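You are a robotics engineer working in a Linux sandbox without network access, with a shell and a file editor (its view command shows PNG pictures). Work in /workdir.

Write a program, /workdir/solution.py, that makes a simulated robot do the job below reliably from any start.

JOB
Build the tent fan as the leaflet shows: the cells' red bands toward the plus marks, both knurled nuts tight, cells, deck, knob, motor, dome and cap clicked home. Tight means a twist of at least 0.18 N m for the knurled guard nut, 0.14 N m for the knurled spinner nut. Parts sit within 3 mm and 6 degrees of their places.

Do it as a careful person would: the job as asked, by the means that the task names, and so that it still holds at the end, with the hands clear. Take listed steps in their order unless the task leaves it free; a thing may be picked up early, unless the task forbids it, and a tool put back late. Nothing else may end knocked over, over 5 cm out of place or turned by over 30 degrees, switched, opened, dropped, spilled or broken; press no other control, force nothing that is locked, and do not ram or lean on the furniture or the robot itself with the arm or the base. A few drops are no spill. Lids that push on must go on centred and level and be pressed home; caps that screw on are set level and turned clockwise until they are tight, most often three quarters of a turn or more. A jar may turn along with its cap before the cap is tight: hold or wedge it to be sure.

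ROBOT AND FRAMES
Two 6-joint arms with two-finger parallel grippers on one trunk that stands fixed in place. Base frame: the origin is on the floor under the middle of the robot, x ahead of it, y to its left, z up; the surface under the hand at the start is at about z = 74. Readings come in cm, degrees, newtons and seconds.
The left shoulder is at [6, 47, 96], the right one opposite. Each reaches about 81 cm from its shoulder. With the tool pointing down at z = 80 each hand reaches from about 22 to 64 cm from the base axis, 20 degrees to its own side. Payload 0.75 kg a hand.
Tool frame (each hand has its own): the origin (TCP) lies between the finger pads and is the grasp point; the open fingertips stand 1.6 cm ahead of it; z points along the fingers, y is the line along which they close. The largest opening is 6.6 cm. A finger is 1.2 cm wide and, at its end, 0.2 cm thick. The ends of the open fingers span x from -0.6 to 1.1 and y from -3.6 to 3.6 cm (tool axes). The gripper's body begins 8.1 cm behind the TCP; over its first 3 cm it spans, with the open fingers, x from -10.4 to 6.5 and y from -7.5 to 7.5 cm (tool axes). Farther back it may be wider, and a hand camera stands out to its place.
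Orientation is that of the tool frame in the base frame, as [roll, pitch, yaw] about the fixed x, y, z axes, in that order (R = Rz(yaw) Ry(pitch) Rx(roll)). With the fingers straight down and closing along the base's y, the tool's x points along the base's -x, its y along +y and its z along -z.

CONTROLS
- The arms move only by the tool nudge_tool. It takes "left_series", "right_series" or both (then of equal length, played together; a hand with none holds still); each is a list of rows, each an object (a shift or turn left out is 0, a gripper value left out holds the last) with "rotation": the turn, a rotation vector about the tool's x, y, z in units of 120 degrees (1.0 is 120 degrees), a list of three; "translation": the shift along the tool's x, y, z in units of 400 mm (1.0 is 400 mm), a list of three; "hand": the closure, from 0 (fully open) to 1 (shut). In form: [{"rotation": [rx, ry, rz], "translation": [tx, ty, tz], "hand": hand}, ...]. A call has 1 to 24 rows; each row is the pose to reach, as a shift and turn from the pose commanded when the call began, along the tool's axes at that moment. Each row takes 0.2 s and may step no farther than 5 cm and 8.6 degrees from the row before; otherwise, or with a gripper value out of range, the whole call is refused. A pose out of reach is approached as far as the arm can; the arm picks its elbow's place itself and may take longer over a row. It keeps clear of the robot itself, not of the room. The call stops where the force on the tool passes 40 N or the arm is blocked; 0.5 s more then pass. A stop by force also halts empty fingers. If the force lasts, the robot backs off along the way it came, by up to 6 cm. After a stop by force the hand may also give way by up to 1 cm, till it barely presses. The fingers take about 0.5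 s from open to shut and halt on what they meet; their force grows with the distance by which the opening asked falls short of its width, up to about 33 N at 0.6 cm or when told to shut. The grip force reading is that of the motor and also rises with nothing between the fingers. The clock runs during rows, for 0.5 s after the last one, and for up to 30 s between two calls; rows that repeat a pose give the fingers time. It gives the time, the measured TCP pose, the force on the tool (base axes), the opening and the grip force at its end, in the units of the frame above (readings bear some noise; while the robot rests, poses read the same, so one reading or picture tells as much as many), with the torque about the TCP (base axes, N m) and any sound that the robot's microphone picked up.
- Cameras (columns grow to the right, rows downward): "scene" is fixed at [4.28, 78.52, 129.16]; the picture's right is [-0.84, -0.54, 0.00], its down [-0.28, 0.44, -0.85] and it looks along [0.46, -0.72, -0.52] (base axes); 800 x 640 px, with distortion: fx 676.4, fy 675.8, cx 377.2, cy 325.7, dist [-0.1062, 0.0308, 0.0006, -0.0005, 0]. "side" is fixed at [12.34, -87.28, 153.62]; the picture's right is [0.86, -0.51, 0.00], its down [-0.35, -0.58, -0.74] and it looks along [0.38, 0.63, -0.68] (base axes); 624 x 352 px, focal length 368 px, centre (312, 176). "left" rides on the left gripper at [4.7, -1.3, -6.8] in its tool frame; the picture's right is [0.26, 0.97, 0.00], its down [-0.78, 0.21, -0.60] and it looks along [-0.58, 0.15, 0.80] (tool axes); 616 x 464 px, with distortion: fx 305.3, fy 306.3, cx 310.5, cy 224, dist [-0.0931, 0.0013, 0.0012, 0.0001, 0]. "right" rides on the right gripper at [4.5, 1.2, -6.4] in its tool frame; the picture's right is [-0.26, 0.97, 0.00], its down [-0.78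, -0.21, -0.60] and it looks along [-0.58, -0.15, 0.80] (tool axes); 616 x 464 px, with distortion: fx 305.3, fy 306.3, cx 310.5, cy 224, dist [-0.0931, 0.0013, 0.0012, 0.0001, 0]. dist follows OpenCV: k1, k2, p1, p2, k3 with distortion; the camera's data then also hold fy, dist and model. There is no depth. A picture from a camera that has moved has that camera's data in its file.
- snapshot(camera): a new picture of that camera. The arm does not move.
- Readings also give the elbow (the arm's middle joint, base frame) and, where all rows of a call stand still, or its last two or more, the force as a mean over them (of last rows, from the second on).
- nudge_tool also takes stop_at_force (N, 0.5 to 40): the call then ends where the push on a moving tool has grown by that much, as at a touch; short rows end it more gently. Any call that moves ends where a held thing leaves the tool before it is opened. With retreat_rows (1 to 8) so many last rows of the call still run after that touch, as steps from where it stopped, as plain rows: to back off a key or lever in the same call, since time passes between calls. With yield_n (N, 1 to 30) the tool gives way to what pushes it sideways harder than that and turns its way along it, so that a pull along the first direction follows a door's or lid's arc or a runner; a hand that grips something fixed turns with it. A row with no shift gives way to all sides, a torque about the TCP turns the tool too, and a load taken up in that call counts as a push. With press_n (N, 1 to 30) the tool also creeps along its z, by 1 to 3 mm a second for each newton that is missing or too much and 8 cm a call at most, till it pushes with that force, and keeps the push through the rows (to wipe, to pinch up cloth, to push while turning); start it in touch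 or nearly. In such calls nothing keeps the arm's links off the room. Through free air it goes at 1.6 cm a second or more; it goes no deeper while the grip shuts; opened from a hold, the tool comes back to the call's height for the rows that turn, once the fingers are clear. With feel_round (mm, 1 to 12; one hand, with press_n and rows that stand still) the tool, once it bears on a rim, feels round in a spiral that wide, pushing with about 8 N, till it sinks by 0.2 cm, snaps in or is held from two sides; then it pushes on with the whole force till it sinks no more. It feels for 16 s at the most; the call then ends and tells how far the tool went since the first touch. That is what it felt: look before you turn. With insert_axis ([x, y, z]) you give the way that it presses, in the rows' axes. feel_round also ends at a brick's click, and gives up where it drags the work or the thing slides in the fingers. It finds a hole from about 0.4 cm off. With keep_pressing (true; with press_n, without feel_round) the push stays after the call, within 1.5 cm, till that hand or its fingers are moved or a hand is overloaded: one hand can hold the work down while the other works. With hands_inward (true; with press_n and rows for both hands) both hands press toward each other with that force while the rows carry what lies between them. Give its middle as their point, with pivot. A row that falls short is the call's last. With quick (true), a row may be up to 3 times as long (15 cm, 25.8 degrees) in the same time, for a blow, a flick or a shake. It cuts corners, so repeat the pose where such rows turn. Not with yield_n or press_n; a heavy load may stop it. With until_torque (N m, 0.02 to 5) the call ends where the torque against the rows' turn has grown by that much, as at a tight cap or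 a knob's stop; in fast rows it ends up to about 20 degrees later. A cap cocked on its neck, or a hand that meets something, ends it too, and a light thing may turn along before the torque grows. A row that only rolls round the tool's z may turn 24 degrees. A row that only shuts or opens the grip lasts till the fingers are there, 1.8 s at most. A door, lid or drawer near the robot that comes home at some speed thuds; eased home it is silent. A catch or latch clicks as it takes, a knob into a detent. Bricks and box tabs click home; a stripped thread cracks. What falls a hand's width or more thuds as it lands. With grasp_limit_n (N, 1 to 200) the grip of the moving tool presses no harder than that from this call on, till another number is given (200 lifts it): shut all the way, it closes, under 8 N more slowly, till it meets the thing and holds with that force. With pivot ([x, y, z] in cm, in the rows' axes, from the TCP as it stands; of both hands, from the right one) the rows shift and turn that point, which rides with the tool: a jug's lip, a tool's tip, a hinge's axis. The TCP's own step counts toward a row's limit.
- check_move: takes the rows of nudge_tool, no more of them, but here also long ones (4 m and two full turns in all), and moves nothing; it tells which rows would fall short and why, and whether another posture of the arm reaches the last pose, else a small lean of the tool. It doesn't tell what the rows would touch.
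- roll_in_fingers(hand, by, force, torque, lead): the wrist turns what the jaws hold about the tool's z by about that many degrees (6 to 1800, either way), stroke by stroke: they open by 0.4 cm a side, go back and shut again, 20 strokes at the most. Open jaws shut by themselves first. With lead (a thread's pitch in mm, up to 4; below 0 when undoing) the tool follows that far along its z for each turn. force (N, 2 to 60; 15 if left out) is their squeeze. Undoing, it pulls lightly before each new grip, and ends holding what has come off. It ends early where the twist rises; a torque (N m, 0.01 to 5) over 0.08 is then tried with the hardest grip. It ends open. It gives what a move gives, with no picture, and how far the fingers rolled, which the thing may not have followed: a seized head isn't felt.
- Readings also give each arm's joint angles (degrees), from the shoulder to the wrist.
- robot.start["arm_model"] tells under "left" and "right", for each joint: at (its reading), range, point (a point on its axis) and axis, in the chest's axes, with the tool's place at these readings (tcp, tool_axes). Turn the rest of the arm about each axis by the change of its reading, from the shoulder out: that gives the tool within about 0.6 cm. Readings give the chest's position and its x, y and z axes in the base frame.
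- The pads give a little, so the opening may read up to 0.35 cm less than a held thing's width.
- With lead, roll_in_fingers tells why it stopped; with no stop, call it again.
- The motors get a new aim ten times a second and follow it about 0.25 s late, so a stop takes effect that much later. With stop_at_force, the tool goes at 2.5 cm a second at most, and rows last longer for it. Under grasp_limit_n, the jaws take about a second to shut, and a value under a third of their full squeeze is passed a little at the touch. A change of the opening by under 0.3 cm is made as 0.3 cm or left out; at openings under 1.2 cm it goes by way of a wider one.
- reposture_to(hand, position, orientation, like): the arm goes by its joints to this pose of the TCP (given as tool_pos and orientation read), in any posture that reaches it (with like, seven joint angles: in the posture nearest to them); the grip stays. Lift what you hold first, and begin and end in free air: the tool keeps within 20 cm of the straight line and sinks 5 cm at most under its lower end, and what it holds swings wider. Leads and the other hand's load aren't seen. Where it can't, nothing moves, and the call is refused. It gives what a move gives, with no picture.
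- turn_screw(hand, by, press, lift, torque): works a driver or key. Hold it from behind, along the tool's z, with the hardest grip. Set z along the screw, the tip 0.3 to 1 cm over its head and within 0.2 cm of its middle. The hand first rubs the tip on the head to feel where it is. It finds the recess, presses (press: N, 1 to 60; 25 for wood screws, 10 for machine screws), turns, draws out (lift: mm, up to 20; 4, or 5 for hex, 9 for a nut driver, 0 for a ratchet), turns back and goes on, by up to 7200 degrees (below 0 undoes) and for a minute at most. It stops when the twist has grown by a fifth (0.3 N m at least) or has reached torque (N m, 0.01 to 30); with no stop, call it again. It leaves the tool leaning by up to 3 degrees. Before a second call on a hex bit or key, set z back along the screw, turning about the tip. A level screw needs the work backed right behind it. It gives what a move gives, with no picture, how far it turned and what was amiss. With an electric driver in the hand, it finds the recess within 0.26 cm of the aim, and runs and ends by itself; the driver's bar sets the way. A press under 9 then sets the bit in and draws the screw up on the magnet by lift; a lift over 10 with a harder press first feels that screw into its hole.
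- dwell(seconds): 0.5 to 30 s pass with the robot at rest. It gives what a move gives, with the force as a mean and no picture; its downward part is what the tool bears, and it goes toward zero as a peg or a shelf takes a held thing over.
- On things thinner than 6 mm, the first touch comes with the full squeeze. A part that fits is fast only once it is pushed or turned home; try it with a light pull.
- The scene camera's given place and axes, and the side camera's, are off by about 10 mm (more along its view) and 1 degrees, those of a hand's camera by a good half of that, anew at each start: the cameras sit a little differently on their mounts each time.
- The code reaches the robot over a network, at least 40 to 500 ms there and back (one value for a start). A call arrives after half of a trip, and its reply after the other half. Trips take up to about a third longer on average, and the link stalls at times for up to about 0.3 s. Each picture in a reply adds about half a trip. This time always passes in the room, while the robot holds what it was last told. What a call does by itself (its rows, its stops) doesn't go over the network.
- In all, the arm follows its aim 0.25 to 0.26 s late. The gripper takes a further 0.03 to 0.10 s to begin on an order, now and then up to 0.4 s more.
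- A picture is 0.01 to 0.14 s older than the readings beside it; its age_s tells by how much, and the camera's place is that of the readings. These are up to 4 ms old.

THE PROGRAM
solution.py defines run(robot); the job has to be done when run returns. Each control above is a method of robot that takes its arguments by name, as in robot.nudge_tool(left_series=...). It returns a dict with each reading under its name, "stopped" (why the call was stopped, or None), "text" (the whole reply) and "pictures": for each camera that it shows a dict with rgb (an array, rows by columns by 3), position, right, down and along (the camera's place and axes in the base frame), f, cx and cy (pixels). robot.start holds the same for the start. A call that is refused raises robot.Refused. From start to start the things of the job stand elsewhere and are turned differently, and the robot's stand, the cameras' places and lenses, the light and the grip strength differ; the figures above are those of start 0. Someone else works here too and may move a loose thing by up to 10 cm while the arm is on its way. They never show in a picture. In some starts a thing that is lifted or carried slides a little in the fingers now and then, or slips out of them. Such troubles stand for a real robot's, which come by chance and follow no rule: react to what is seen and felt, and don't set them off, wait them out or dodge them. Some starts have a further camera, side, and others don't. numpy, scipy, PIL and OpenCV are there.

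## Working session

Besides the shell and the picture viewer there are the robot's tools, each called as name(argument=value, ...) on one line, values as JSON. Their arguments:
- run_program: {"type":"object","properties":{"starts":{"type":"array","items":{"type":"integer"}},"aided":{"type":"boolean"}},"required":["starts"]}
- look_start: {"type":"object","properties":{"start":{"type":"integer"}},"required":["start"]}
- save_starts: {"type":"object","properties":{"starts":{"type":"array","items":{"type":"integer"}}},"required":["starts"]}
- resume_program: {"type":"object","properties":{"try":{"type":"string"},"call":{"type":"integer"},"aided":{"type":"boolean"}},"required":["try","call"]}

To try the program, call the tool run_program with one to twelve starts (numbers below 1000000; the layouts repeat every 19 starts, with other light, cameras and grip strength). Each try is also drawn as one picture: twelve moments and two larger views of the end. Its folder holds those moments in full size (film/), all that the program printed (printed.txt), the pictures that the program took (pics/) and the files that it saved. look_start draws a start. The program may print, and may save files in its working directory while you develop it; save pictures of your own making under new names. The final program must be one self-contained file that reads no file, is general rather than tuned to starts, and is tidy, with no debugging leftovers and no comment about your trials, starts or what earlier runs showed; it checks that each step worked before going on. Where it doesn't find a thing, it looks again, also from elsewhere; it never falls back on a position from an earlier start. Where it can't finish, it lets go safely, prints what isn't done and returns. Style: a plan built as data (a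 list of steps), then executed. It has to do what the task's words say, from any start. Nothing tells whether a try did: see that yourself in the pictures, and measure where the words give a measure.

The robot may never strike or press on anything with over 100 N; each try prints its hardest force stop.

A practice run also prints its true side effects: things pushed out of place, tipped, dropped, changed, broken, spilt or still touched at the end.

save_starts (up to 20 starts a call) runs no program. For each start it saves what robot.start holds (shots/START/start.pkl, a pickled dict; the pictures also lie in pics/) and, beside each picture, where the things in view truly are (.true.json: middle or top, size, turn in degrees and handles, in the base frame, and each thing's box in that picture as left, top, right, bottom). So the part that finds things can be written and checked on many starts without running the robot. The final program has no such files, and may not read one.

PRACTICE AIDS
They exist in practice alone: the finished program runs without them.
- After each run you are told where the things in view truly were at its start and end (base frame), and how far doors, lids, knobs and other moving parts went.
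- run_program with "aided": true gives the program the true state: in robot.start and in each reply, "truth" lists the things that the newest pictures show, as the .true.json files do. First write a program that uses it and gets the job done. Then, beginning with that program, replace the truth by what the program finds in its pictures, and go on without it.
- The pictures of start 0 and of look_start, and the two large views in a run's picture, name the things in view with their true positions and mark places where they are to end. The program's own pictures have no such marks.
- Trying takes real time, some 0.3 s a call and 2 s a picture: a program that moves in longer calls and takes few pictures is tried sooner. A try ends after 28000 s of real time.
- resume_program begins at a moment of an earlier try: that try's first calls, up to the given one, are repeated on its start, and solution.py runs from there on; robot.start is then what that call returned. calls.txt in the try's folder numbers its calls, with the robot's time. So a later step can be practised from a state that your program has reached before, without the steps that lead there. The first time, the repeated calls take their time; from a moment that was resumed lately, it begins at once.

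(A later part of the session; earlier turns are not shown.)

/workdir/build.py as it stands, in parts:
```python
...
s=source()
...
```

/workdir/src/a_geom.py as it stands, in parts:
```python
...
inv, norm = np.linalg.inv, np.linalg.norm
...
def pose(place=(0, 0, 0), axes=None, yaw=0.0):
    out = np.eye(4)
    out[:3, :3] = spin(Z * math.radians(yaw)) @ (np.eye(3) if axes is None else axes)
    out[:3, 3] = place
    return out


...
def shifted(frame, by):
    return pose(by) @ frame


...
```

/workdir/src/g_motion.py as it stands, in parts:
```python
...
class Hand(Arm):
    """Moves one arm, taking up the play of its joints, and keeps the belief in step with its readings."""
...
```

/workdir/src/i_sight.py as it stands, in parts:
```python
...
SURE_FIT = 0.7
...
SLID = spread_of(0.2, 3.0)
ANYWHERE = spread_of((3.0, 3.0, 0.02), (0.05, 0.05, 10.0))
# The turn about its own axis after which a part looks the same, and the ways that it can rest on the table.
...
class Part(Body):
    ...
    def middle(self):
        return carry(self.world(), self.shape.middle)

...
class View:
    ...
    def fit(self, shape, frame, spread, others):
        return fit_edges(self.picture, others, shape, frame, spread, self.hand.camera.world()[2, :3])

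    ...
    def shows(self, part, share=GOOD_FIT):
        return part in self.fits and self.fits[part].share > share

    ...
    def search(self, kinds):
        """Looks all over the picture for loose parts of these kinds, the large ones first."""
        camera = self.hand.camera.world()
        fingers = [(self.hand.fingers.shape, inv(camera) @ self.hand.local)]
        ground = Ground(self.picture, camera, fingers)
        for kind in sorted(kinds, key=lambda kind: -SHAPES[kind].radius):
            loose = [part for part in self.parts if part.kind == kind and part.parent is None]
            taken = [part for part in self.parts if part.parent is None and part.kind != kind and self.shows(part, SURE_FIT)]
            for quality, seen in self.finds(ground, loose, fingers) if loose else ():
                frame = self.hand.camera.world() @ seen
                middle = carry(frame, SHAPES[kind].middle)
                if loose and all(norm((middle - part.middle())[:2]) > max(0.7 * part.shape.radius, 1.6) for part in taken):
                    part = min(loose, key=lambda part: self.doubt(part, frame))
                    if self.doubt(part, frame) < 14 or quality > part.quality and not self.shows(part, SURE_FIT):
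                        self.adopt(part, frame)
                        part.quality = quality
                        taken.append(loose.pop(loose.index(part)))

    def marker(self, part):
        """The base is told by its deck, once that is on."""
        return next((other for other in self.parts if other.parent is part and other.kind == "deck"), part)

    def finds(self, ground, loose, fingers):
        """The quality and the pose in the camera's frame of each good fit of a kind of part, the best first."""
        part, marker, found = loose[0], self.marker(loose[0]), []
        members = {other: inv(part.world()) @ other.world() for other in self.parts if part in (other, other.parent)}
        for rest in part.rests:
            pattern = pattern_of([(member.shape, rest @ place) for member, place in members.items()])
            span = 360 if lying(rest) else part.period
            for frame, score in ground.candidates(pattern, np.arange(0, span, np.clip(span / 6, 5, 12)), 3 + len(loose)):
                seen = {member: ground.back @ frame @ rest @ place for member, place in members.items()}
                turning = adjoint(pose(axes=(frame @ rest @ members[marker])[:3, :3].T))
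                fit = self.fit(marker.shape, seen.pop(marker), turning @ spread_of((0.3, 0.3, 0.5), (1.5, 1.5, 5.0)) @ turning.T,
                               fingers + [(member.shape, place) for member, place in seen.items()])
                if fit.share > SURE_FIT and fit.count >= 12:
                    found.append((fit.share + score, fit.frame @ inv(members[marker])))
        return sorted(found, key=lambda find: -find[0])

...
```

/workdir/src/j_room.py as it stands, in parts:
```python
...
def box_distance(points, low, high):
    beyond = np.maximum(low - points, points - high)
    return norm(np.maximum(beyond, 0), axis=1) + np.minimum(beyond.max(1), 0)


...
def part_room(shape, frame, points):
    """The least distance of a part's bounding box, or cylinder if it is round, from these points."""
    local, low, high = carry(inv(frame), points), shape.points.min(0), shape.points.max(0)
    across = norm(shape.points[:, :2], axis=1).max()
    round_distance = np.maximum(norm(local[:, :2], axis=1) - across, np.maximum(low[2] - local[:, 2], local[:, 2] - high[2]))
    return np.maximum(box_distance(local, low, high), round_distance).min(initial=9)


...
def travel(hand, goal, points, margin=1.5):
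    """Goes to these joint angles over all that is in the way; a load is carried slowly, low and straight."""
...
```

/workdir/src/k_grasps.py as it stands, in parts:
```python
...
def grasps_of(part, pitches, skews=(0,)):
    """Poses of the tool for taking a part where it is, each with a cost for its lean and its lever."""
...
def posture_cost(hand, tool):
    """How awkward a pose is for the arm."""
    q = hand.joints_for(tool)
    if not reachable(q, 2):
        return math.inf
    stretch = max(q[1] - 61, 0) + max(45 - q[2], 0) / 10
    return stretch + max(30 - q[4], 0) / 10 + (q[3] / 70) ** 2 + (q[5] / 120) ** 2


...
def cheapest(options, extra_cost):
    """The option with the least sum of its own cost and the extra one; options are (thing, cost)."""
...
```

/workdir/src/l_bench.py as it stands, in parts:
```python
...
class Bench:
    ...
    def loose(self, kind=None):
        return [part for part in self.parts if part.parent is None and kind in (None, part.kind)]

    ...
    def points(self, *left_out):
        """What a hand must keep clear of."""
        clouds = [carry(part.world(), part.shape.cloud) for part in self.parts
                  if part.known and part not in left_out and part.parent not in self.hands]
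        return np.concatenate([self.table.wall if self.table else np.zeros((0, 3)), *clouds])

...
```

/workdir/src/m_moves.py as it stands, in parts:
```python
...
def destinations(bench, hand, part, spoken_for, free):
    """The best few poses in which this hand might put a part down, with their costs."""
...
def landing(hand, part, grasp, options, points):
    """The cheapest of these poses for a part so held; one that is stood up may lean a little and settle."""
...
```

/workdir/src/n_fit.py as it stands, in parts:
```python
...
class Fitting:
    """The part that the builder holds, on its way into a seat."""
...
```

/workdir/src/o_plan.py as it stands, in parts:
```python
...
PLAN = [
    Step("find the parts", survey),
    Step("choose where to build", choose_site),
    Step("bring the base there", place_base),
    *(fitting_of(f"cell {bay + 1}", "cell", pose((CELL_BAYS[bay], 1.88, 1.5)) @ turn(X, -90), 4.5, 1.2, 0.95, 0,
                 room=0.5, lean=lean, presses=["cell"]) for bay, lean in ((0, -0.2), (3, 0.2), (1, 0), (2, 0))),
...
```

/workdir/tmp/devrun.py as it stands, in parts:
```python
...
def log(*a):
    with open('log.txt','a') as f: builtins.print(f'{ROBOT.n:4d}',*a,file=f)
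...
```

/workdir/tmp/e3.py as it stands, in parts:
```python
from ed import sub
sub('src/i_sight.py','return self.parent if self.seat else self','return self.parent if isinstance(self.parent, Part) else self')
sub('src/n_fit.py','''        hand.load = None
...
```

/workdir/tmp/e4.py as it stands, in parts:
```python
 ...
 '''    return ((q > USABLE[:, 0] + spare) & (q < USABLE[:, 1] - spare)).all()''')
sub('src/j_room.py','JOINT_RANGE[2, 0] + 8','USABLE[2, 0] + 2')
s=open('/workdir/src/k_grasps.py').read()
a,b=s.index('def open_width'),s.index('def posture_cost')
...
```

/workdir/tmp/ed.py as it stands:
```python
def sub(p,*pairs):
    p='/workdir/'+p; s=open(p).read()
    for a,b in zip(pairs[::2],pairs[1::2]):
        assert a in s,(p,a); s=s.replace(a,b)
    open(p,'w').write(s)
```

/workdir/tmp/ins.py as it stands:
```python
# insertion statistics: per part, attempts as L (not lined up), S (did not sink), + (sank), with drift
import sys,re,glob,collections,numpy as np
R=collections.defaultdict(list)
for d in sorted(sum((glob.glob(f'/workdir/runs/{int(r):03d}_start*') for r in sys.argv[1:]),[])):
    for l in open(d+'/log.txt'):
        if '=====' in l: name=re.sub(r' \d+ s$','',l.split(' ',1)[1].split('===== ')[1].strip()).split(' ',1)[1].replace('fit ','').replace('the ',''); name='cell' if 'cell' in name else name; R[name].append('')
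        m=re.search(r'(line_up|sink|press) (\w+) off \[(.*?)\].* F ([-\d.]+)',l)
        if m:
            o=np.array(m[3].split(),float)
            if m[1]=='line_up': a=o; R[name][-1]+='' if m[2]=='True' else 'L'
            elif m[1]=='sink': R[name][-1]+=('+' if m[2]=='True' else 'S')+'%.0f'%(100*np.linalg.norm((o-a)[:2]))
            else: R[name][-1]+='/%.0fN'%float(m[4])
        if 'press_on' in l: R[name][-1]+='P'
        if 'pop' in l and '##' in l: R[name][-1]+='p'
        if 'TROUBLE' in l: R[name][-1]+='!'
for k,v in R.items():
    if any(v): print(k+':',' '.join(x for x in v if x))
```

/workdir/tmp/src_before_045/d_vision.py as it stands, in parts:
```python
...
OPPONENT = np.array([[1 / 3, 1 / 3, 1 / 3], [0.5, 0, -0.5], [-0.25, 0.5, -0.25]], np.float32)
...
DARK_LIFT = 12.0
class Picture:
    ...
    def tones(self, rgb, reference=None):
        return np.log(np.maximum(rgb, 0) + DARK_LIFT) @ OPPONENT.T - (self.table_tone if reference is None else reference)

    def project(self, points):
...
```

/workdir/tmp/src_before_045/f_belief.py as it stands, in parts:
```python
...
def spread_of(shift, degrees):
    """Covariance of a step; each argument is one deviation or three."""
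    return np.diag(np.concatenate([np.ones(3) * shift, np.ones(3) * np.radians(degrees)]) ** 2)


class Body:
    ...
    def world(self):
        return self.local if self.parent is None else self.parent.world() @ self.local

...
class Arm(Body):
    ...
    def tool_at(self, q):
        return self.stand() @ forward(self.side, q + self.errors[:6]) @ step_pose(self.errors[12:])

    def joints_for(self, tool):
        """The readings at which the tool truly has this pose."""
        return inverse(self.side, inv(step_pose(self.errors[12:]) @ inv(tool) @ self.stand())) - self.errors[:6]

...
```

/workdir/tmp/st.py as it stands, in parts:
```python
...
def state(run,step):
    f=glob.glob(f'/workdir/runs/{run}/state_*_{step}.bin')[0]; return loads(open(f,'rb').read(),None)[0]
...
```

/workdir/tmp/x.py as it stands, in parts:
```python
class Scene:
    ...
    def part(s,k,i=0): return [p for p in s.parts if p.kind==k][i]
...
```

```bash
cd /workdir && cat > tmp/e5.py <<'E'
from ed import sub
sub('src/k_grasps.py','stretch = max(q[1] - 61, 0) + max','stretch = (q[1] > 62) * (q[1] - 37) + max')
sub('src/d_vision.py','''        return np.log(np.maximum(rgb, 0) + DARK_LIFT) @ OPPONENT.T - (self.table_tone if reference is None else reference)
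''','''        reference = self.table_tone if reference is None else reference
        return np.log(np.maximum(rgb, 0) + DARK_LIFT) @ OPPONENT.T - reference
''')
sub('src/i_sight.py','''            taken = [part for part in self.parts if part.parent is None and part.kind != kind and self.shows(part, SURE_FIT)]
''','''            taken = [part for part in self.parts
                     if part.parent is None and part.kind != kind and self.shows(part, SURE_FIT)]
''','''                fit = self.fit(marker.shape, seen.pop(marker), turning @ spread_of((0.3, 0.3, 0.5), (1.5, 1.5, 5.0)) @ turning.T,
''','''                fit = self.fit(marker.shape, seen.pop(marker), turning @ ROUGHLY @ turning.T,
''','ANYWHERE = spread_of','ROUGHLY = spread_of((0.3, 0.3, 0.5), (1.5, 1.5, 5.0))\nANYWHERE = spread_of')
sub('src/j_room.py','''    round_distance = np.maximum(norm(local[:, :2], axis=1) - across, np.maximum(low[2] - local[:, 2], local[:, 2] - high[2]))
    return np.maximum(box_distance(local, low, high), round_distance).min(initial=9)
''','''    return np.maximum(box_distance(local, low, high), norm(local[:, :2], axis=1) - across).min(initial=9)
''')
E
./py tmp/e5.py; ./py build.py dev; ./py tmp/plan.py 2>&1 | grep -E "FAIL|skew|q2|room" | cut -c1-400
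cat > tmp/trv.py <<'E'
# offline test of travel from recorded checkpoints
from st import *
B=state('041_start6',11); h=B.builder
def fake(self,goals,pace=4):
    T=np.array([self.tool_at(q) for q in goals]); print(len(goals),'z',(T[:,2,3]-74).round(1).tolist()); print('  maxdq',np.abs(np.diff(goals,axis=0)).max(0))
    self.q=goals[-1]; self.local=self.tool_at(self.q)
Hand.follow=fake; Hand.command=lambda *a,**k:None
p=B.loose('sleeve')[0]
for hand in B.hands:
  for kind in ('sleeve','bowl','nut'):
    p=B.loose(kind)[0]; print(kind,p.middle(),hand.side)
    tool,c=cheapest([(t,c+posture_cost(hand,t)) for t,c in grasps_of(p,(0,))],lambda t:0)
    if tool is None: continue
    t=time.time(); travel(hand,hand.joints_for(tool@pose(-6*Z)),B.points()); print('  %.1fs'%(time.time()-t))
    hand.q=hand.joints_for(shifted(tool,2.5*Z)); hand.local=hand.tool_at(hand.q); keep=p.local; p.local=inv(tool)@p.world(); p.parent=hand; hand.load=p
    if hand is B.builder:
        f=Fitting(B,[s for s in PLAN if kind in s.name][0].arguments[0]); t=time.time(); travel(hand,hand.joints_for(f.tool(f.seat.hover)),B.points()); print('  %.1fs'%(time.time()-t))
    else:
        fr,_=landing(hand,p,inv(p.local),destinations(B,hand,p,(),True),B.points()); t=time.time(); travel(hand,hand.joints_for(shifted(fr,2.5*Z)@inv(p.local)),B.points()); print('  %.1fs'%(time.time()-t))
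    p.local,p.parent,hand.load=keep,None,None
E
./py tmp/trv.py
```

```text
1 3s right [ 48. -30.] 9 moves: propellerR51/0>(44,-52)/0 baseR56/0>(48,-30)/0 cellR72/43 skew-55 q2=67>(34,-4)/42 cellL58/15>(34,-2)/15 cellL39/0>(34,-2)/0 deckL65/25>(38,-6)/25 motorL50/35>(38,-8)/47^ sleeveL47/0>(36,-2)/0 bowlL60/0>(38,-8)/0
10 5s left [48. 54.] 13 moves: deckL56/0>(48,26)/0 baseR67/25>(44,6)/25 baseL56/0>(48,54)/0 cellL69/37 skew25>(44,12)/35 cellR45/0>(36,2)/0 boardR62/25>(40,6)/25 knobR39/0>(36,2)/0 motorL28/42>(48,32)/47^ nutR51/0>(36,2)/0 propellerR43/0>(38,-0)/0 spinnerR56/0>(36,2)/0 domeR40/0>(38,0)/0 capR28/0>(34,2)/0
sleeve [35.76 48.13 75.43] left
8 z [28.0, 25.3, 22.4, 19.2, 15.8, 12.3, 8.7, 8.7]
  maxdq [0.13 6.53 0.67 0.17 7.16 0.04]
  0.1s
34 z [5.2, 5.2, 5.2, 5.2, 5.2, 5.2, 5.2, 5.2, 5.2, 5.2, 5.2, 5.2, 5.2, 5.2, 5.2, 5.2, 5.2, 5.2, 5.2, 5.2, 5.2, 5.2, 5.2, 5.2, 5.2, 5.2, 5.2, 5.2, 5.2, 5.2, 5.2, 5.2, 5.2, 5.2]
  maxdq [3.06 3.27 6.46 0.03 3.18 1.1 ]
  0.1s
bowl [56.29 40.74 75.94] left
14 z [5.2, 5.7, 6.1, 6.5, 6.9, 7.3, 7.7, 8.1, 8.5, 8.9, 9.2, 9.6, 9.9, 9.9]
  maxdq [3.77 1.54 2.13 0.04 0.6  0.14]
  0.0s
27 z [6.3, 6.4, 6.3, 6.4, 6.4, 6.3, 6.3, 6.4, 6.4, 6.4, 6.4, 6.3, 6.4, 6.4, 6.3, 6.4, 6.3, 6.3, 6.3, 6.4, 6.4, 6.4, 6.4, 6.4, 6.3, 6.3, 6.4]
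  maxdq [2.19 2.85 5.6  0.02 2.75 1.66]
  0.1s
nut [ 27.43 -45.41  74.59] left
sleeve [35.76 48.13 75.43] right
bowl [56.29 40.74 75.94] right
nut [ 27.43 -45.41  74.59] right
8 z [10.1, 9.9, 9.6, 9.2, 8.8, 8.3, 7.8, 7.8]
  maxdq [3.34 3.78 6.74 0.15 2.78 0.91]
  0.0s
15 z [4.3, 4.3, 4.3, 5.3, 5.3, 7.3, 7.3, 7.3, 10.3, 16.8, 16.8, 16.8, 16.8, 16.8, 15.2]
  maxdq [ 2.69  5.15  8.2   0.03 13.36  1.5 ]
  0.2s
```

run_program(starts=[19,39,40,23,24,26,27,29,30,32,34,35], aided=true)

```text
start 19: the program ran to its end; ended at 2013 s after 1246 calls; force stops 0; side effects: none; picture: runs/045_start19/film.png
truly, at the start (base frame, cm): tent fan base middle [48.9, -5.3, 75.5], turned 173.0 degrees; speed board middle [31.8, -26.1, 75.6], turned 35.0 degrees; lamp sleeve middle [32.1, 27.2, 75.4], turned -17.0 degrees; rear guard bowl middle [67.5, 27.7, 75.9], turned -94.0 degrees; propeller middle [58.6, -38.3, 75.2], turned 93.0 degrees; red-banded cell middle [40.1, 45.9, 74.9], turned -164.0 degrees; red-banded cell middle [33.2, 14.8, 74.9], turned 26.0 degrees; red-banded cell middle [40.2, 8.1, 74.9], turned -46.0 degrees; red-banded cell middle [31.8, 4.8, 74.9], turned -137.0 degrees; motor deck middle [51.5, 10.5, 74.9], turned -90.0 degrees; speed knob middle [59.9, -15.3, 74.7], turned -37.0 degrees; fan motor middle [44.1, 29.3, 75.6], turned 135.0 degrees; knurled guard nut middle [51.0, -23.2, 74.6], turned 59.0 degrees; knurled spinner nut middle [45.9, -35.5, 74.8], turned 30.0 degrees; domed guard middle [48.1, -58.6, 76.1], turned 72.0 degrees; hub cap middle [42.9, -27.6, 74.7], turned 50.0 degrees
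truly, at the end (base frame, cm): tent fan base middle [53.0, 44.1, 75.5], turned 160.0 degrees; speed board middle [53.4, 48.5, 76.8], turned 159.0 degrees; lamp sleeve middle [53.0, 44.0, 78.8], turned 23.0 degrees; rear guard bowl middle [53.1, 44.0, 82.3], turned -102.0 degrees; propeller middle [53.1, 43.9, 83.5], turned -136.0 degrees; red-banded cell middle [56.3, 40.8, 75.5], turned 160.0 degrees; red-banded cell middle [48.4, 43.8, 75.6], turned 160.0 degrees; red-banded cell middle [53.7, 41.8, 75.5], turned 160.0 degrees; red-banded cell middle [51.1, 42.8, 75.6], turned 160.0 degrees; motor deck middle [53.0, 44.1, 77.5], turned 159.0 degrees; speed knob middle [50.6, 49.6, 78.2], turned 34.0 degrees; fan motor middle [53.0, 44.1, 81.5], turned 68.0 degrees; knurled guard nut middle [53.0, 44.1, 81.3], turned 145.0 degrees; knurled spinner nut middle [53.0, 44.1, 85.5], turned 134.0 degrees; domed guard middle [53.1, 44.0, 85.8], turned -165.0 degrees; hub cap middle [53.1, 44.0, 88.0], turned 131.0 degrees
fit the speed board: the board is not where it was
tighten the spinner nut: the base is not where it was
tighten the spinner nut: the base is not where it was
tighten the spinner nut: the base is not where it was
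The fan is built.

start 39: the program ran to its end; ended at 309 s after 172 calls; force stops 0; side effects: none; picture: runs/045_start39/film.png
truly, at the start (base frame, cm): tent fan base middle [53.0, -16.1, 75.5], turned 84.0 degrees; speed board middle [40.2, -9.1, 75.6], turned 90.0 degrees; lamp sleeve middle [41.5, 15.6, 75.4], turned 112.0 degrees; rear guard bowl middle [63.9, 32.6, 75.9], turned 29.0 degrees; propeller middle [55.1, -32.7, 75.2], turned -173.0 degrees; red-banded cell middle [33.6, 20.0, 74.9], turned -21.0 degrees; red-banded cell middle [37.9, -23.0, 74.9], turned 139.0 degrees; red-banded cell middle [63.6, -3.9, 74.9], turned 26.0 degrees; red-banded cell middle [54.8, 15.2, 74.9], turned 175.0 degrees; motor deck middle [50.8, 0.3, 74.9], turned -177.0 degrees; speed knob middle [42.2, -42.1, 74.7], turned 145.0 degrees; fan motor middle [36.4, 6.8, 75.6], turned 6.0 degrees; knurled guard nut middle [31.0, -39.1, 74.6], turned -141.0 degrees; knurled spinner nut middle [36.3, -56.5, 74.8], turned -81.0 degrees; domed guard middle [60.4, -57.2, 76.1], turned -56.0 degrees; hub cap middle [32.6, -49.1, 74.7], turned 170.0 degrees
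truly, at the end (base frame, cm): tent fan base middle [44.6, -66.1, 75.5], turned 49.0 degrees; speed board middle [40.2, -9.1, 75.6], turned 90.0 degrees; lamp sleeve middle [41.5, 15.6, 75.4], turned 112.0 degrees; rear guard bowl middle [63.9, 32.6, 75.9], turned 29.0 degrees; propeller middle [55.1, -32.7, 75.2], turned -173.0 degrees; red-banded cell middle [33.6, 20.0, 74.9], turned -21.0 degrees; red-banded cell middle [40.4, -68.0, 75.5], turned 48.0 degrees; red-banded cell middle [64.8, -3.3, 74.9], turned -14.0 degrees; red-banded cell middle [54.8, 15.2, 74.9], turned 175.0 degrees; motor deck middle [38.2, -26.4, 74.9], turned -41.0 degrees; speed knob middle [42.2, -42.1, 74.7], turned 145.0 degrees; fan motor middle [36.4, 6.8, 75.6], turned 6.0 degrees; knurled guard nut middle [31.0, -39.1, 74.6], turned -141.0 degrees; knurled spinner nut middle [36.3, -56.5, 74.8], turned -81.0 degrees; domed guard middle [60.4, -57.2, 76.1], turned -56.0 degrees; hub cap middle [32.6, -49.1, 74.7], turned 170.0 degrees
fit cell 4: the fingers missed the cell
fit cell 4: neither hand can move the cell
fit cell 4: neither hand can move the cell
fit cell 4: neither hand can move the cell
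fit cell 4: neither hand can move the cell
Not done: fit cell 4; fit cell 2; fit cell 3; fit the speed board; fit the deck; fit the knob; fit the motor; fit the sleeve; fit the guard bowl; fit the guard nut; tighten the guard nut; fit the propeller; fit the spinner nut; tighten the spinner nut; fit the dome; fit the cap; press everything home

start 40: the program ran to its end; ended at 1798 s after 1253 calls; force stops 0; side effects: none; picture: runs/045_start40/film.png
truly, at the start (base frame, cm): tent fan base middle [59.5, -8.6, 75.5], turned 153.0 degrees; speed board middle [42.4, -42.2, 75.6], turned -38.0 degrees; lamp sleeve middle [42.9, -9.4, 75.4], turned -3.0 degrees; rear guard bowl middle [51.4, 32.0, 75.9], turned -175.0 degrees; propeller middle [56.0, -26.8, 75.2], turned 175.0 degrees; red-banded cell middle [66.4, 13.7, 74.9], turned -125.0 degrees; red-banded cell middle [33.0, 31.8, 74.9], turned 80.0 degrees; red-banded cell middle [40.4, 11.3, 74.9], turned -168.0 degrees; red-banded cell middle [43.5, -17.0, 74.9], turned -91.0 degrees; motor deck middle [51.5, 10.5, 74.9], turned -90.0 degrees; speed knob middle [31.9, 14.3, 74.7], turned -84.0 degrees; fan motor middle [33.8, 1.5, 75.6], turned -82.0 degrees; knurled guard nut middle [33.7, -7.1, 74.6], turned 171.0 degrees; knurled spinner nut middle [46.0, -25.4, 74.8], turned 89.0 degrees; domed guard middle [61.2, -50.6, 76.1], turned -10.0 degrees; hub cap middle [38.7, -54.4, 74.7], turned 31.0 degrees
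truly, at the end (base frame, cm): tent fan base middle [48.9, -64.0, 75.5], turned -124.0 degrees; speed board middle [44.6, -62.7, 76.8], turned -124.0 degrees; lamp sleeve middle [48.9, -64.0, 78.8], turned 108.0 degrees; rear guard bowl middle [48.9, -64.0, 82.3], turned 25.0 degrees; propeller middle [48.9, -64.2, 83.5], turned -142.0 degrees; red-banded cell middle [51.2, -63.9, 75.5], turned -124.0 degrees; red-banded cell middle [49.7, -66.3, 75.5], turned -124.0 degrees; red-banded cell middle [48.1, -68.6, 75.5], turned -124.0 degrees; red-banded cell middle [52.8, -61.6, 75.5], turned -123.0 degrees; motor deck middle [48.9, -64.0, 77.5], turned -124.0 degrees; speed knob middle [43.0, -65.2, 78.2], turned 11.0 degrees; fan motor middle [48.9, -64.0, 81.5], turned 145.0 degrees; knurled guard nut middle [48.9, -64.0, 81.3], turned -99.0 degrees; knurled spinner nut middle [48.9, -64.0, 85.5], turned 32.0 degrees; domed guard middle [48.9, -64.0, 85.8], turned -27.0 degrees; hub cap middle [48.9, -64.0, 88.0], turned -81.0 degrees
fit the deck: the deck does not sit in its place
fit the guard nut: the nut is not where it was
tighten the spinner nut: the base is not where it was
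The fan is built.

start 23: the program ran to its end; ended at 1859 s after 1303 calls; force stops 2, the hardest at 40 N; side effects: none; picture: runs/045_start23/film.png
truly, at the start (base frame, cm): tent fan base middle [58.3, 0.6, 75.5], turned 111.0 degrees; speed board middle [37.7, 7.9, 75.6], turned 111.0 degrees; lamp sleeve middle [38.3, 34.5, 75.4], turned -104.0 degrees; rear guard bowl middle [59.4, 41.9, 75.9], turned -15.0 degrees; propeller middle [60.8, -18.0, 75.2], turned 178.0 degrees; red-banded cell middle [41.5, 50.3, 74.9], turned 64.0 degrees; red-banded cell middle [42.2, 24.7, 74.9], turned 161.0 degrees; red-banded cell middle [35.6, 17.5, 74.9], turned 166.0 degrees; red-banded cell middle [45.4, 13.5, 74.9], turned 59.0 degrees; motor deck middle [62.4, 20.7, 74.9], turned -102.0 degrees; speed knob middle [42.4, -29.3, 74.7], turned 48.0 degrees; fan motor middle [39.0, 43.7, 75.6], turned -11.0 degrees; knurled guard nut middle [37.6, -17.3, 74.6], turned -50.0 degrees; knurled spinner nut middle [46.3, -43.5, 74.8], turned 120.0 degrees; domed guard middle [70.9, -35.5, 76.1], turned -90.0 degrees; hub cap middle [47.1, -13.8, 74.7], turned 18.0 degrees
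truly, at the end (base frame, cm): tent fan base middle [46.0, 55.0, 75.5], turned -137.0 degrees; speed board middle [42.2, 57.4, 76.8], turned -139.0 degrees; lamp sleeve middle [45.9, 55.1, 78.8], turned 1.0 degrees; rear guard bowl middle [46.0, 55.1, 82.3], turned 85.0 degrees; propeller middle [46.2, 55.1, 83.5], turned -84.0 degrees; red-banded cell middle [50.4, 56.5, 75.5], turned -137.0 degrees; red-banded cell middle [44.3, 50.8, 75.5], turned -137.0 degrees; red-banded cell middle [48.4, 54.6, 75.5], turned -136.0 degrees; red-banded cell middle [46.3, 52.7, 75.6], turned -137.0 degrees; motor deck middle [46.0, 55.0, 77.5], turned -137.0 degrees; speed knob middle [40.0, 55.4, 78.2], turned 121.0 degrees; fan motor middle [46.0, 55.0, 81.5], turned 132.0 degrees; knurled guard nut middle [46.0, 55.0, 81.3], turned 20.0 degrees; knurled spinner nut middle [46.0, 55.0, 85.5], turned -162.0 degrees; domed guard middle [46.0, 55.1, 85.8], turned 7.0 degrees; hub cap middle [46.0, 55.1, 88.0], turned 86.0 degrees
fit the deck: the left arm was stopped: stopped in row 3 (left hand): the held thing left the tool; the commanded pose is now the measured one
fit the motor: the motor is not in the fingers as it was
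tighten the guard nut: the base is not where it was
tighten the guard nut: the base is not where it was
fit the dome: the left arm was stopped: stopped in row 1 (left hand): the held thing left the tool; the commanded pose is now the measured one
The fan is built.

start 24: the program ran to its end; ended at 1763 s after 1200 calls; force stops 0; side effects: none; picture: runs/045_start24/film.png
truly, at the start (base frame, cm): tent fan base middle [56.2, -10.9, 75.5], turned -120.0 degrees; speed board middle [39.5, -10.9, 75.6], turned -84.0 degrees; lamp sleeve middle [33.0, 38.0, 75.4], turned 33.0 degrees; rear guard bowl middle [59.6, 35.2, 75.9], turned 167.0 degrees; propeller middle [55.2, -29.1, 75.2], turned -83.0 degrees; red-banded cell middle [59.9, 10.4, 74.9], turned 158.0 degrees; red-banded cell middle [34.9, 5.5, 74.9], turned -87.0 degrees; red-banded cell middle [42.1, 28.6, 74.9], turned 55.0 degrees; red-banded cell middle [39.0, -23.3, 74.9], turned -12.0 degrees; motor deck middle [47.6, 11.4, 74.9], turned -100.0 degrees; speed knob middle [34.4, -24.4, 74.7], turned -172.0 degrees; fan motor middle [33.8, 26.1, 75.6], turned -97.0 degrees; knurled guard nut middle [41.8, -49.1, 74.6], turned -55.0 degrees; knurled spinner nut middle [45.1, -25.9, 74.8], turned 4.0 degrees; domed guard middle [59.3, -53.8, 76.1], turned -138.0 degrees; hub cap middle [33.1, -33.1, 74.7], turned 27.0 degrees
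truly, at the end (base frame, cm): tent fan base middle [42.2, -62.0, 75.5], turned -130.0 degrees; speed board middle [38.2, -60.2, 76.8], turned -128.0 degrees; lamp sleeve middle [42.3, -62.1, 78.8], turned -94.0 degrees; rear guard bowl middle [42.3, -61.9, 82.3], turned -42.0 degrees; propeller middle [42.4, -62.0, 83.5], turned -78.0 degrees; red-banded cell middle [44.6, -62.2, 75.5], turned -129.0 degrees; red-banded cell middle [41.0, -66.5, 75.5], turned -129.0 degrees; red-banded cell middle [42.8, -64.3, 75.6], turned -129.0 degrees; red-banded cell middle [46.4, -60.0, 75.5], turned -130.0 degrees; motor deck middle [42.2, -62.0, 77.5], turned -130.0 degrees; speed knob middle [36.3, -62.6, 78.2], turned 126.0 degrees; fan motor middle [42.2, -62.0, 81.5], turned 48.0 degrees; knurled guard nut middle [42.2, -62.0, 81.3], turned -169.0 degrees; knurled spinner nut middle [42.2, -62.0, 85.5], turned -35.0 degrees; domed guard middle [42.3, -61.9, 85.8], turned -148.0 degrees; hub cap middle [42.3, -61.9, 88.0], turned -25.0 degrees
tighten the spinner nut: the base is not where it was
tighten the spinner nut: the base is not where it was
recover: found no base
The fan is built.

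start 26: the program ran to its end; ended at 1800 s after 1110 calls; force stops 0; side effects: none; picture: runs/045_start26/film.png
truly, at the start (base frame, cm): tent fan base middle [48.2, -15.1, 75.5], turned 165.0 degrees; speed board middle [33.3, -21.2, 75.6], turned 151.0 degrees; lamp sleeve middle [43.6, 20.5, 75.4], turned 103.0 degrees; rear guard bowl middle [59.6, 38.3, 75.9], turned 154.0 degrees; propeller middle [57.0, -34.7, 75.2], turned 67.0 degrees; red-banded cell middle [35.5, 12.0, 74.9], turned -87.0 degrees; red-banded cell middle [33.9, 33.5, 74.9], turned 44.0 degrees; red-banded cell middle [34.2, 24.3, 74.9], turned 34.0 degrees; red-banded cell middle [34.8, 3.9, 74.9], turned -59.0 degrees; motor deck middle [50.9, 3.6, 74.9], turned -88.0 degrees; speed knob middle [63.5, -10.3, 74.7], turned -47.0 degrees; fan motor middle [43.0, 35.5, 75.6], turned 157.0 degrees; knurled guard nut middle [62.5, -16.0, 74.6], turned 178.0 degrees; knurled spinner nut middle [43.3, -28.3, 74.8], turned -28.0 degrees; domed guard middle [62.9, -57.6, 76.1], turned -118.0 degrees; hub cap middle [33.7, -51.5, 74.7], turned -35.0 degrees
truly, at the end (base frame, cm): tent fan base middle [45.1, -61.4, 75.5], turned 43.0 degrees; speed board middle [48.8, -63.8, 76.8], turned 41.0 degrees; lamp sleeve middle [45.0, -61.5, 78.8], turned -40.0 degrees; rear guard bowl middle [45.1, -61.4, 82.3], turned 44.0 degrees; propeller middle [45.1, -61.2, 83.5], turned 2.0 degrees; red-banded cell middle [46.8, -57.1, 75.5], turned 42.0 degrees; red-banded cell middle [44.8, -59.1, 75.5], turned 43.0 degrees; red-banded cell middle [42.7, -61.0, 75.5], turned 43.0 degrees; red-banded cell middle [40.7, -62.9, 75.5], turned 43.0 degrees; motor deck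 middle [45.1, -61.4, 77.5], turned 42.0 degrees; speed knob middle [51.1, -61.8, 78.2], turned 116.0 degrees; fan motor middle [45.1, -61.4, 81.5], turned 43.0 degrees; knurled guard nut middle [45.1, -61.4, 81.3], turned -3.0 degrees; knurled spinner nut middle [45.1, -61.4, 85.5], turned -69.0 degrees; domed guard middle [45.1, -61.4, 85.8], turned -154.0 degrees; hub cap middle [45.1, -61.4, 88.0], turned 171.0 degrees
bring the base there: the base is not where it was
tighten the guard nut: the base is not where it was
The fan is built.

start 27: the program ran to its end; ended at 1820 s after 1258 calls; force stops 0; side effects: none; picture: runs/045_start27/film.png
truly, at the start (base frame, cm): tent fan base middle [48.5, 0.5, 75.5], turned -174.0 degrees; speed board middle [31.5, 2.6, 75.6], turned 114.0 degrees; lamp sleeve middle [34.2, 35.2, 75.4], turned 64.0 degrees; rear guard bowl middle [53.3, 44.7, 75.9], turned -96.0 degrees; propeller middle [47.9, -16.6, 75.2], turned -177.0 degrees; red-banded cell middle [46.9, 27.3, 74.9], turned 11.0 degrees; red-banded cell middle [40.8, 13.4, 74.9], turned 43.0 degrees; red-banded cell middle [35.3, -7.3, 74.9], turned -31.0 degrees; red-banded cell middle [29.1, 24.8, 74.9], turned -3.0 degrees; motor deck middle [60.5, 19.9, 74.9], turned 157.0 degrees; speed knob middle [30.7, 12.4, 74.7], turned 41.0 degrees; fan motor middle [36.3, 20.8, 75.6], turned -1.0 degrees; knurled guard nut middle [35.1, -17.8, 74.6], turned -50.0 degrees; knurled spinner nut middle [61.4, -11.8, 74.8], turned 124.0 degrees; domed guard middle [61.2, -38.3, 76.1], turned 156.0 degrees; hub cap middle [46.1, -29.4, 74.7], turned 127.0 degrees
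truly, at the end (base frame, cm): tent fan base middle [47.9, 53.8, 75.5], turned -98.0 degrees; speed board middle [43.5, 53.2, 76.8], turned -96.0 degrees; lamp sleeve middle [47.9, 53.8, 78.8], turned 131.0 degrees; rear guard bowl middle [47.9, 53.9, 82.4], turned -62.0 degrees; propeller middle [47.6, 53.9, 83.6], turned 79.0 degrees; red-banded cell middle [50.3, 57.7, 75.5], turned -98.0 degrees; red-banded cell middle [50.0, 54.9, 75.5], turned -98.0 degrees; red-banded cell middle [49.6, 52.2, 75.5], turned -98.0 degrees; red-banded cell middle [49.2, 49.4, 75.5], turned -97.0 degrees; motor deck middle [47.9, 53.8, 77.5], turned -98.0 degrees; speed knob middle [43.2, 50.2, 78.2], turned 93.0 degrees; fan motor middle [47.9, 53.8, 81.7], turned 82.0 degrees; knurled guard nut middle [47.9, 53.8, 81.4], turned 108.0 degrees; knurled spinner nut middle [47.9, 53.8, 86.1], turned -24.0 degrees; domed guard middle [61.2, -38.3, 76.1], turned 156.0 degrees; hub cap middle [46.1, -29.4, 74.7], turned 127.0 degrees
tighten the spinner nut: the base is not where it was
tighten the spinner nut: the base is not where it was
tighten the spinner nut: the base is not where it was
tighten the spinner nut: the base is not where it was
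tighten the spinner nut: the base is not where it was
Not done: tighten the spinner nut; fit the dome; fit the cap; press everything home

start 29: the program ran to its end; ended at 2037 s after 1311 calls; force stops 0; side effects: none; picture: runs/045_start29/film.png
truly, at the start (base frame, cm): tent fan base middle [61.1, -8.3, 75.5], turned -159.0 degrees; speed board middle [63.0, -22.9, 75.6], turned 77.0 degrees; lamp sleeve middle [35.9, 17.9, 75.4], turned -100.0 degrees; rear guard bowl middle [69.4, 32.6, 75.9], turned 87.0 degrees; propeller middle [46.8, -35.1, 75.2], turned -73.0 degrees; red-banded cell middle [56.7, 14.9, 74.9], turned -15.0 degrees; red-banded cell middle [39.6, 35.9, 74.9], turned 95.0 degrees; red-banded cell middle [64.0, 10.2, 74.9], turned 6.0 degrees; red-banded cell middle [35.1, -12.9, 74.9], turned -116.0 degrees; motor deck middle [41.0, 3.7, 74.9], turned 27.0 degrees; speed knob middle [36.3, -23.0, 74.7], turned -10.0 degrees; fan motor middle [33.9, 43.4, 75.6], turned -120.0 degrees; knurled guard nut middle [46.2, -16.4, 74.6], turned -14.0 degrees; knurled spinner nut middle [62.4, -47.4, 74.8], turned -34.0 degrees; domed guard middle [44.9, -58.2, 76.1], turned 109.0 degrees; hub cap middle [33.4, -41.9, 74.7], turned 17.0 degrees
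truly, at the end (base frame, cm): tent fan base middle [51.7, 43.2, 75.5], turned 157.0 degrees; speed board middle [52.3, 47.7, 76.8], turned 158.0 degrees; lamp sleeve middle [51.8, 43.2, 78.8], turned -175.0 degrees; rear guard bowl middle [51.7, 43.2, 82.3], turned 27.0 degrees; propeller middle [51.6, 43.1, 83.5], turned 144.0 degrees; red-banded cell middle [54.9, 39.9, 75.5], turned 157.0 degrees; red-banded cell middle [52.3, 41.0, 75.5], turned 156.0 degrees; red-banded cell middle [49.7, 42.0, 75.5], turned 156.0 degrees; motor deck middle [51.7, 43.2, 77.5], turned 156.0 degrees; speed knob middle [49.5, 48.8, 78.2], turned 36.0 degrees; fan motor middle [51.7, 43.2, 81.5], turned 157.0 degrees; knurled guard nut middle [51.7, 43.2, 81.3], turned 40.0 degrees; knurled spinner nut middle [51.7, 43.2, 85.5], turned -174.0 degrees; domed guard middle [51.7, 43.2, 85.8], turned -113.0 degrees; hub cap middle [51.7, 43.2, 88.0], turned 125.0 degrees
fit the speed board: the board is not where it was
tighten the spinner nut: the base is not where it was
The fan is built.

start 30: the program ran to its end; ended at 1621 s after 1179 calls; force stops 0; side effects: none; picture: runs/045_start30/film.png
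truly, at the start (base frame, cm): tent fan base middle [52.1, 4.3, 75.5], turned 2.0 degrees; speed board middle [37.7, 3.7, 75.6], turned -25.0 degrees; lamp sleeve middle [30.4, 32.9, 75.4], turned 61.0 degrees; rear guard bowl middle [45.0, 44.2, 75.9], turned -5.0 degrees; propeller middle [41.1, -12.7, 75.2], turned -4.0 degrees; red-banded cell middle [32.1, 12.4, 74.9], turned 100.0 degrees; red-banded cell middle [30.6, 47.4, 74.9], turned -168.0 degrees; red-banded cell middle [34.5, 19.2, 74.9], turned -97.0 degrees; red-banded cell middle [37.7, -23.7, 74.9], turned -67.0 degrees; motor deck middle [46.9, 21.0, 74.9], turned -89.0 degrees; speed knob middle [27.8, -10.7, 74.7], turned 107.0 degrees; fan motor middle [59.2, 34.2, 75.6], turned 92.0 degrees; knurled guard nut middle [27.0, -1.7, 74.6], turned 7.0 degrees; knurled spinner nut middle [38.9, -33.1, 74.8], turned 22.0 degrees; domed guard middle [56.4, -35.3, 76.1], turned -86.0 degrees; hub cap middle [26.9, -33.4, 74.7], turned 19.0 degrees
truly, at the end (base frame, cm): tent fan base middle [46.6, 39.4, 75.5], turned 40.0 degrees; lamp sleeve middle [46.6, 39.4, 78.8], turned 52.0 degrees; rear guard bowl middle [46.7, 39.5, 82.3], turned -79.0 degrees; propeller middle [46.5, 39.3, 83.5], turned 149.0 degrees; red-banded cell middle [44.3, 40.0, 75.5], turned 39.0 degrees; red-banded cell middle [42.2, 38.2, 75.5], turned 39.0 degrees; red-banded cell middle [48.7, 43.5, 75.5], turned 40.0 degrees; red-banded cell middle [46.5, 41.8, 75.5], turned 40.0 degrees; motor deck middle [46.6, 39.4, 77.5], turned 39.0 degrees; speed knob middle [52.7, 38.7, 78.2], turned -175.0 degrees; knurled guard nut middle [46.6, 39.4, 81.3], turned 33.0 degrees; knurled spinner nut middle [46.6, 39.4, 85.5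], turned 96.0 degrees; domed guard middle [46.7, 39.5, 85.8], turned 5.0 degrees; hub cap middle [46.7, 39.5, 88.0], turned 89.0 degrees
tighten the spinner nut: the base is not where it was
The fan is built.

start 32: the program ran to its end; ended at 2454 s after 1527 calls; force stops 0; side effects: none; picture: runs/045_start32/film.png
truly, at the start (base frame, cm): tent fan base middle [54.4, -6.0, 75.5], turned 177.0 degrees; speed board middle [37.3, -5.7, 75.6], turned 114.0 degrees; lamp sleeve middle [46.7, 31.3, 75.4], turned 134.0 degrees; rear guard bowl middle [62.8, 29.4, 75.9], turned -70.0 degrees; propeller middle [54.0, -30.2, 75.2], turned 159.0 degrees; red-banded cell middle [59.2, 9.4, 74.9], turned 30.0 degrees; red-banded cell middle [35.4, 19.4, 74.9], turned -6.0 degrees; red-banded cell middle [33.0, 30.2, 74.9], turned 3.0 degrees; red-banded cell middle [42.0, -15.1, 74.9], turned 141.0 degrees; motor deck middle [47.3, 11.4, 74.9], turned -88.0 degrees; speed knob middle [39.4, -23.2, 74.7], turned 17.0 degrees; fan motor middle [32.9, 39.8, 75.6], turned 95.0 degrees; knurled guard nut middle [32.9, -26.0, 74.6], turned 81.0 degrees; knurled spinner nut middle [40.8, -44.8, 74.8], turned 80.0 degrees; domed guard middle [64.4, -51.2, 76.1], turned -46.0 degrees; hub cap middle [47.8, -47.1, 74.7], turned -27.0 degrees
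truly, at the end (base frame, cm): tent fan base middle [48.9, 44.8, 75.5], turned 118.0 degrees; speed board middle [52.1, 47.9, 76.8], turned 120.0 degrees; lamp sleeve middle [48.9, 44.8, 78.8], turned -3.0 degrees; rear guard bowl middle [48.9, 44.7, 82.3], turned 11.0 degrees; propeller middle [48.8, 44.8, 83.5], turned 101.0 degrees; red-banded cell middle [47.9, 42.6, 75.5], turned 118.0 degrees; red-banded cell middle [45.3, 47.6, 75.5], turned 118.0 degrees; red-banded cell middle [49.2, 40.2, 75.6], turned 118.0 degrees; red-banded cell middle [46.6, 45.1, 75.5], turned 118.0 degrees; motor deck middle [48.9, 44.8, 77.5], turned 118.0 degrees; speed knob middle [50.6, 50.5, 78.2], turned -95.0 degrees; fan motor middle [48.9, 44.8, 81.5], turned 26.0 degrees; knurled guard nut middle [48.9, 44.8, 81.3], turned -35.0 degrees; knurled spinner nut middle [48.9, 44.8, 85.5], turned -174.0 degrees; domed guard middle [48.9, 44.7, 85.8], turned 81.0 degrees; hub cap middle [48.9, 44.7, 88.0], turned 85.0 degrees
fit the deck: the base is not where it was
fit the deck: the base is not where it was
fit the deck: the base is not where it was
tighten the guard nut: the base is not where it was
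tighten the guard nut: the base is not where it was
tighten the spinner nut: the base is not where it was
recover: found no base
tighten the spinner nut: the base is not where it was
recover: found no base
The fan is built.

start 34: the program ran to its end; ended at 2049 s after 1358 calls; force stops 0; side effects: tf prop is still touched; tf rear is still touched; picture: runs/045_start34/film.png
truly, at the start (base frame, cm): tent fan base middle [42.5, -4.9, 75.5], turned -92.0 degrees; speed board middle [28.9, -13.2, 75.6], turned -25.0 degrees; lamp sleeve middle [41.2, 35.6, 75.4], turned -152.0 degrees; rear guard bowl middle [58.3, 39.7, 75.9], turned -73.0 degrees; propeller middle [48.4, -21.2, 75.2], turned -14.0 degrees; red-banded cell middle [39.6, 20.7, 74.9], turned -73.0 degrees; red-banded cell middle [56.1, 2.5, 74.9], turned -140.0 degrees; red-banded cell middle [45.8, 5.7, 74.9], turned -71.0 degrees; red-banded cell middle [29.2, 30.6, 74.9], turned 117.0 degrees; motor deck middle [52.4, 17.2, 74.9], turned -169.0 degrees; speed knob middle [31.2, -29.7, 74.7], turned 70.0 degrees; fan motor middle [37.8, 46.9, 75.6], turned 143.0 degrees; knurled guard nut middle [28.4, -22.9, 74.6], turned 172.0 degrees; knurled spinner nut middle [36.4, -49.0, 74.8], turned -78.0 degrees; domed guard middle [55.9, -41.4, 76.1], turned -96.0 degrees; hub cap middle [27.7, -42.0, 74.7], turned -119.0 degrees
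truly, at the end (base frame, cm): tent fan base middle [42.8, 49.4, 75.5], turned -38.0 degrees; speed board middle [41.3, 45.2, 77.1], turned -41.0 degrees; lamp sleeve middle [42.8, 49.4, 78.8], turned 2.0 degrees; rear guard bowl middle [24.1, 49.4, 97.9], turned -159.0 degrees; propeller middle [23.6, 49.9, 99.0], turned 97.0 degrees; red-banded cell middle [47.3, 48.3, 75.5], turned -38.0 degrees; red-banded cell middle [45.1, 50.0, 75.5], turned -38.0 degrees; red-banded cell middle [42.9, 51.7, 75.5], turned -38.0 degrees; red-banded cell middle [40.7, 53.4, 75.5], turned -38.0 degrees; motor deck middle [42.8, 49.4, 77.5], turned -38.0 degrees; speed knob middle [43.7, 43.1, 78.3], turned 176.0 degrees; fan motor middle [24.2, 49.3, 97.2], turned 106.0 degrees; knurled guard nut middle [24.3, 49.2, 97.0], turned -17.0 degrees; knurled spinner nut middle [23.4, 50.6, 100.9], turned -57.0 degrees; domed guard middle [55.9, -41.4, 76.1], turned -96.0 degrees; hub cap middle [27.7, -42.0, 74.7], turned -119.0 degrees
fit the motor: the motor does not go in
tighten the guard nut: the base is not where it was
tighten the spinner nut: the base is not where it was
recover: found no base
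tighten the spinner nut: the base is not where it was
recover: found no base
recover: found no base
recover: found no base
Not done: tighten the spinner nut; fit the dome; fit the cap; press everything home

start 35: the program ran to its end; ended at 1527 s after 1132 calls; force stops 0; side effects: none; picture: runs/045_start35/film.png
truly, at the start (base frame, cm): tent fan base middle [51.3, 3.6, 75.5], turned -179.0 degrees; speed board middle [32.5, 5.8, 75.6], turned 118.0 degrees; lamp sleeve middle [34.2, 33.9, 75.4], turned -2.0 degrees; rear guard bowl middle [54.8, 47.9, 75.9], turned -34.0 degrees; propeller middle [52.0, -11.7, 75.2], turned -88.0 degrees; red-banded cell middle [30.4, 51.1, 74.9], turned -179.0 degrees; red-banded cell middle [33.8, 23.8, 74.9], turned -49.0 degrees; red-banded cell middle [39.6, -5.6, 74.9], turned 147.0 degrees; red-banded cell middle [44.3, 31.8, 74.9], turned -115.0 degrees; motor deck middle [57.2, 25.0, 74.9], turned -81.0 degrees; speed knob middle [41.8, -26.5, 74.7], turned -74.0 degrees; fan motor middle [35.4, 60.3, 75.6], turned -38.0 degrees; knurled guard nut middle [39.8, -17.7, 74.6], turned 135.0 degrees; knurled spinner nut middle [62.0, -10.2, 74.8], turned 117.0 degrees; domed guard middle [63.1, -34.0, 76.1], turned 46.0 degrees; hub cap middle [32.0, -8.7, 74.7], turned 40.0 degrees
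truly, at the end (base frame, cm): tent fan base middle [42.1, 16.3, 75.5], turned 76.0 degrees; speed board middle [46.6, 16.3, 76.8], turned 77.0 degrees; lamp sleeve middle [42.0, 16.2, 78.8], turned -99.0 degrees; rear guard bowl middle [42.2, 16.3, 82.3], turned 160.0 degrees; propeller middle [42.1, 16.1, 83.5], turned -155.0 degrees; red-banded cell middle [40.6, 18.1, 75.5], turned 76.0 degrees; red-banded cell middle [39.3, 12.6, 75.5], turned 76.0 degrees; red-banded cell middle [39.9, 15.4, 75.6], turned 76.0 degrees; red-banded cell middle [41.3, 20.8, 75.5], turned 76.0 degrees; motor deck middle [42.1, 16.3, 77.5], turned 76.0 degrees; speed knob middle [47.2, 19.3, 78.2], turned -92.0 degrees; fan motor middle [42.1, 16.3, 81.5], turned -105.0 degrees; knurled guard nut middle [42.1, 16.3, 81.3], turned 120.0 degrees; knurled spinner nut middle [42.1, 16.3, 85.5], turned 156.0 degrees; domed guard middle [42.2, 16.3, 85.8], turned -179.0 degrees; hub cap middle [42.2, 16.3, 88.0], turned 76.0 degrees
fit the spinner nut: the spinner is not in the fingers as it was
The fan is built.
```

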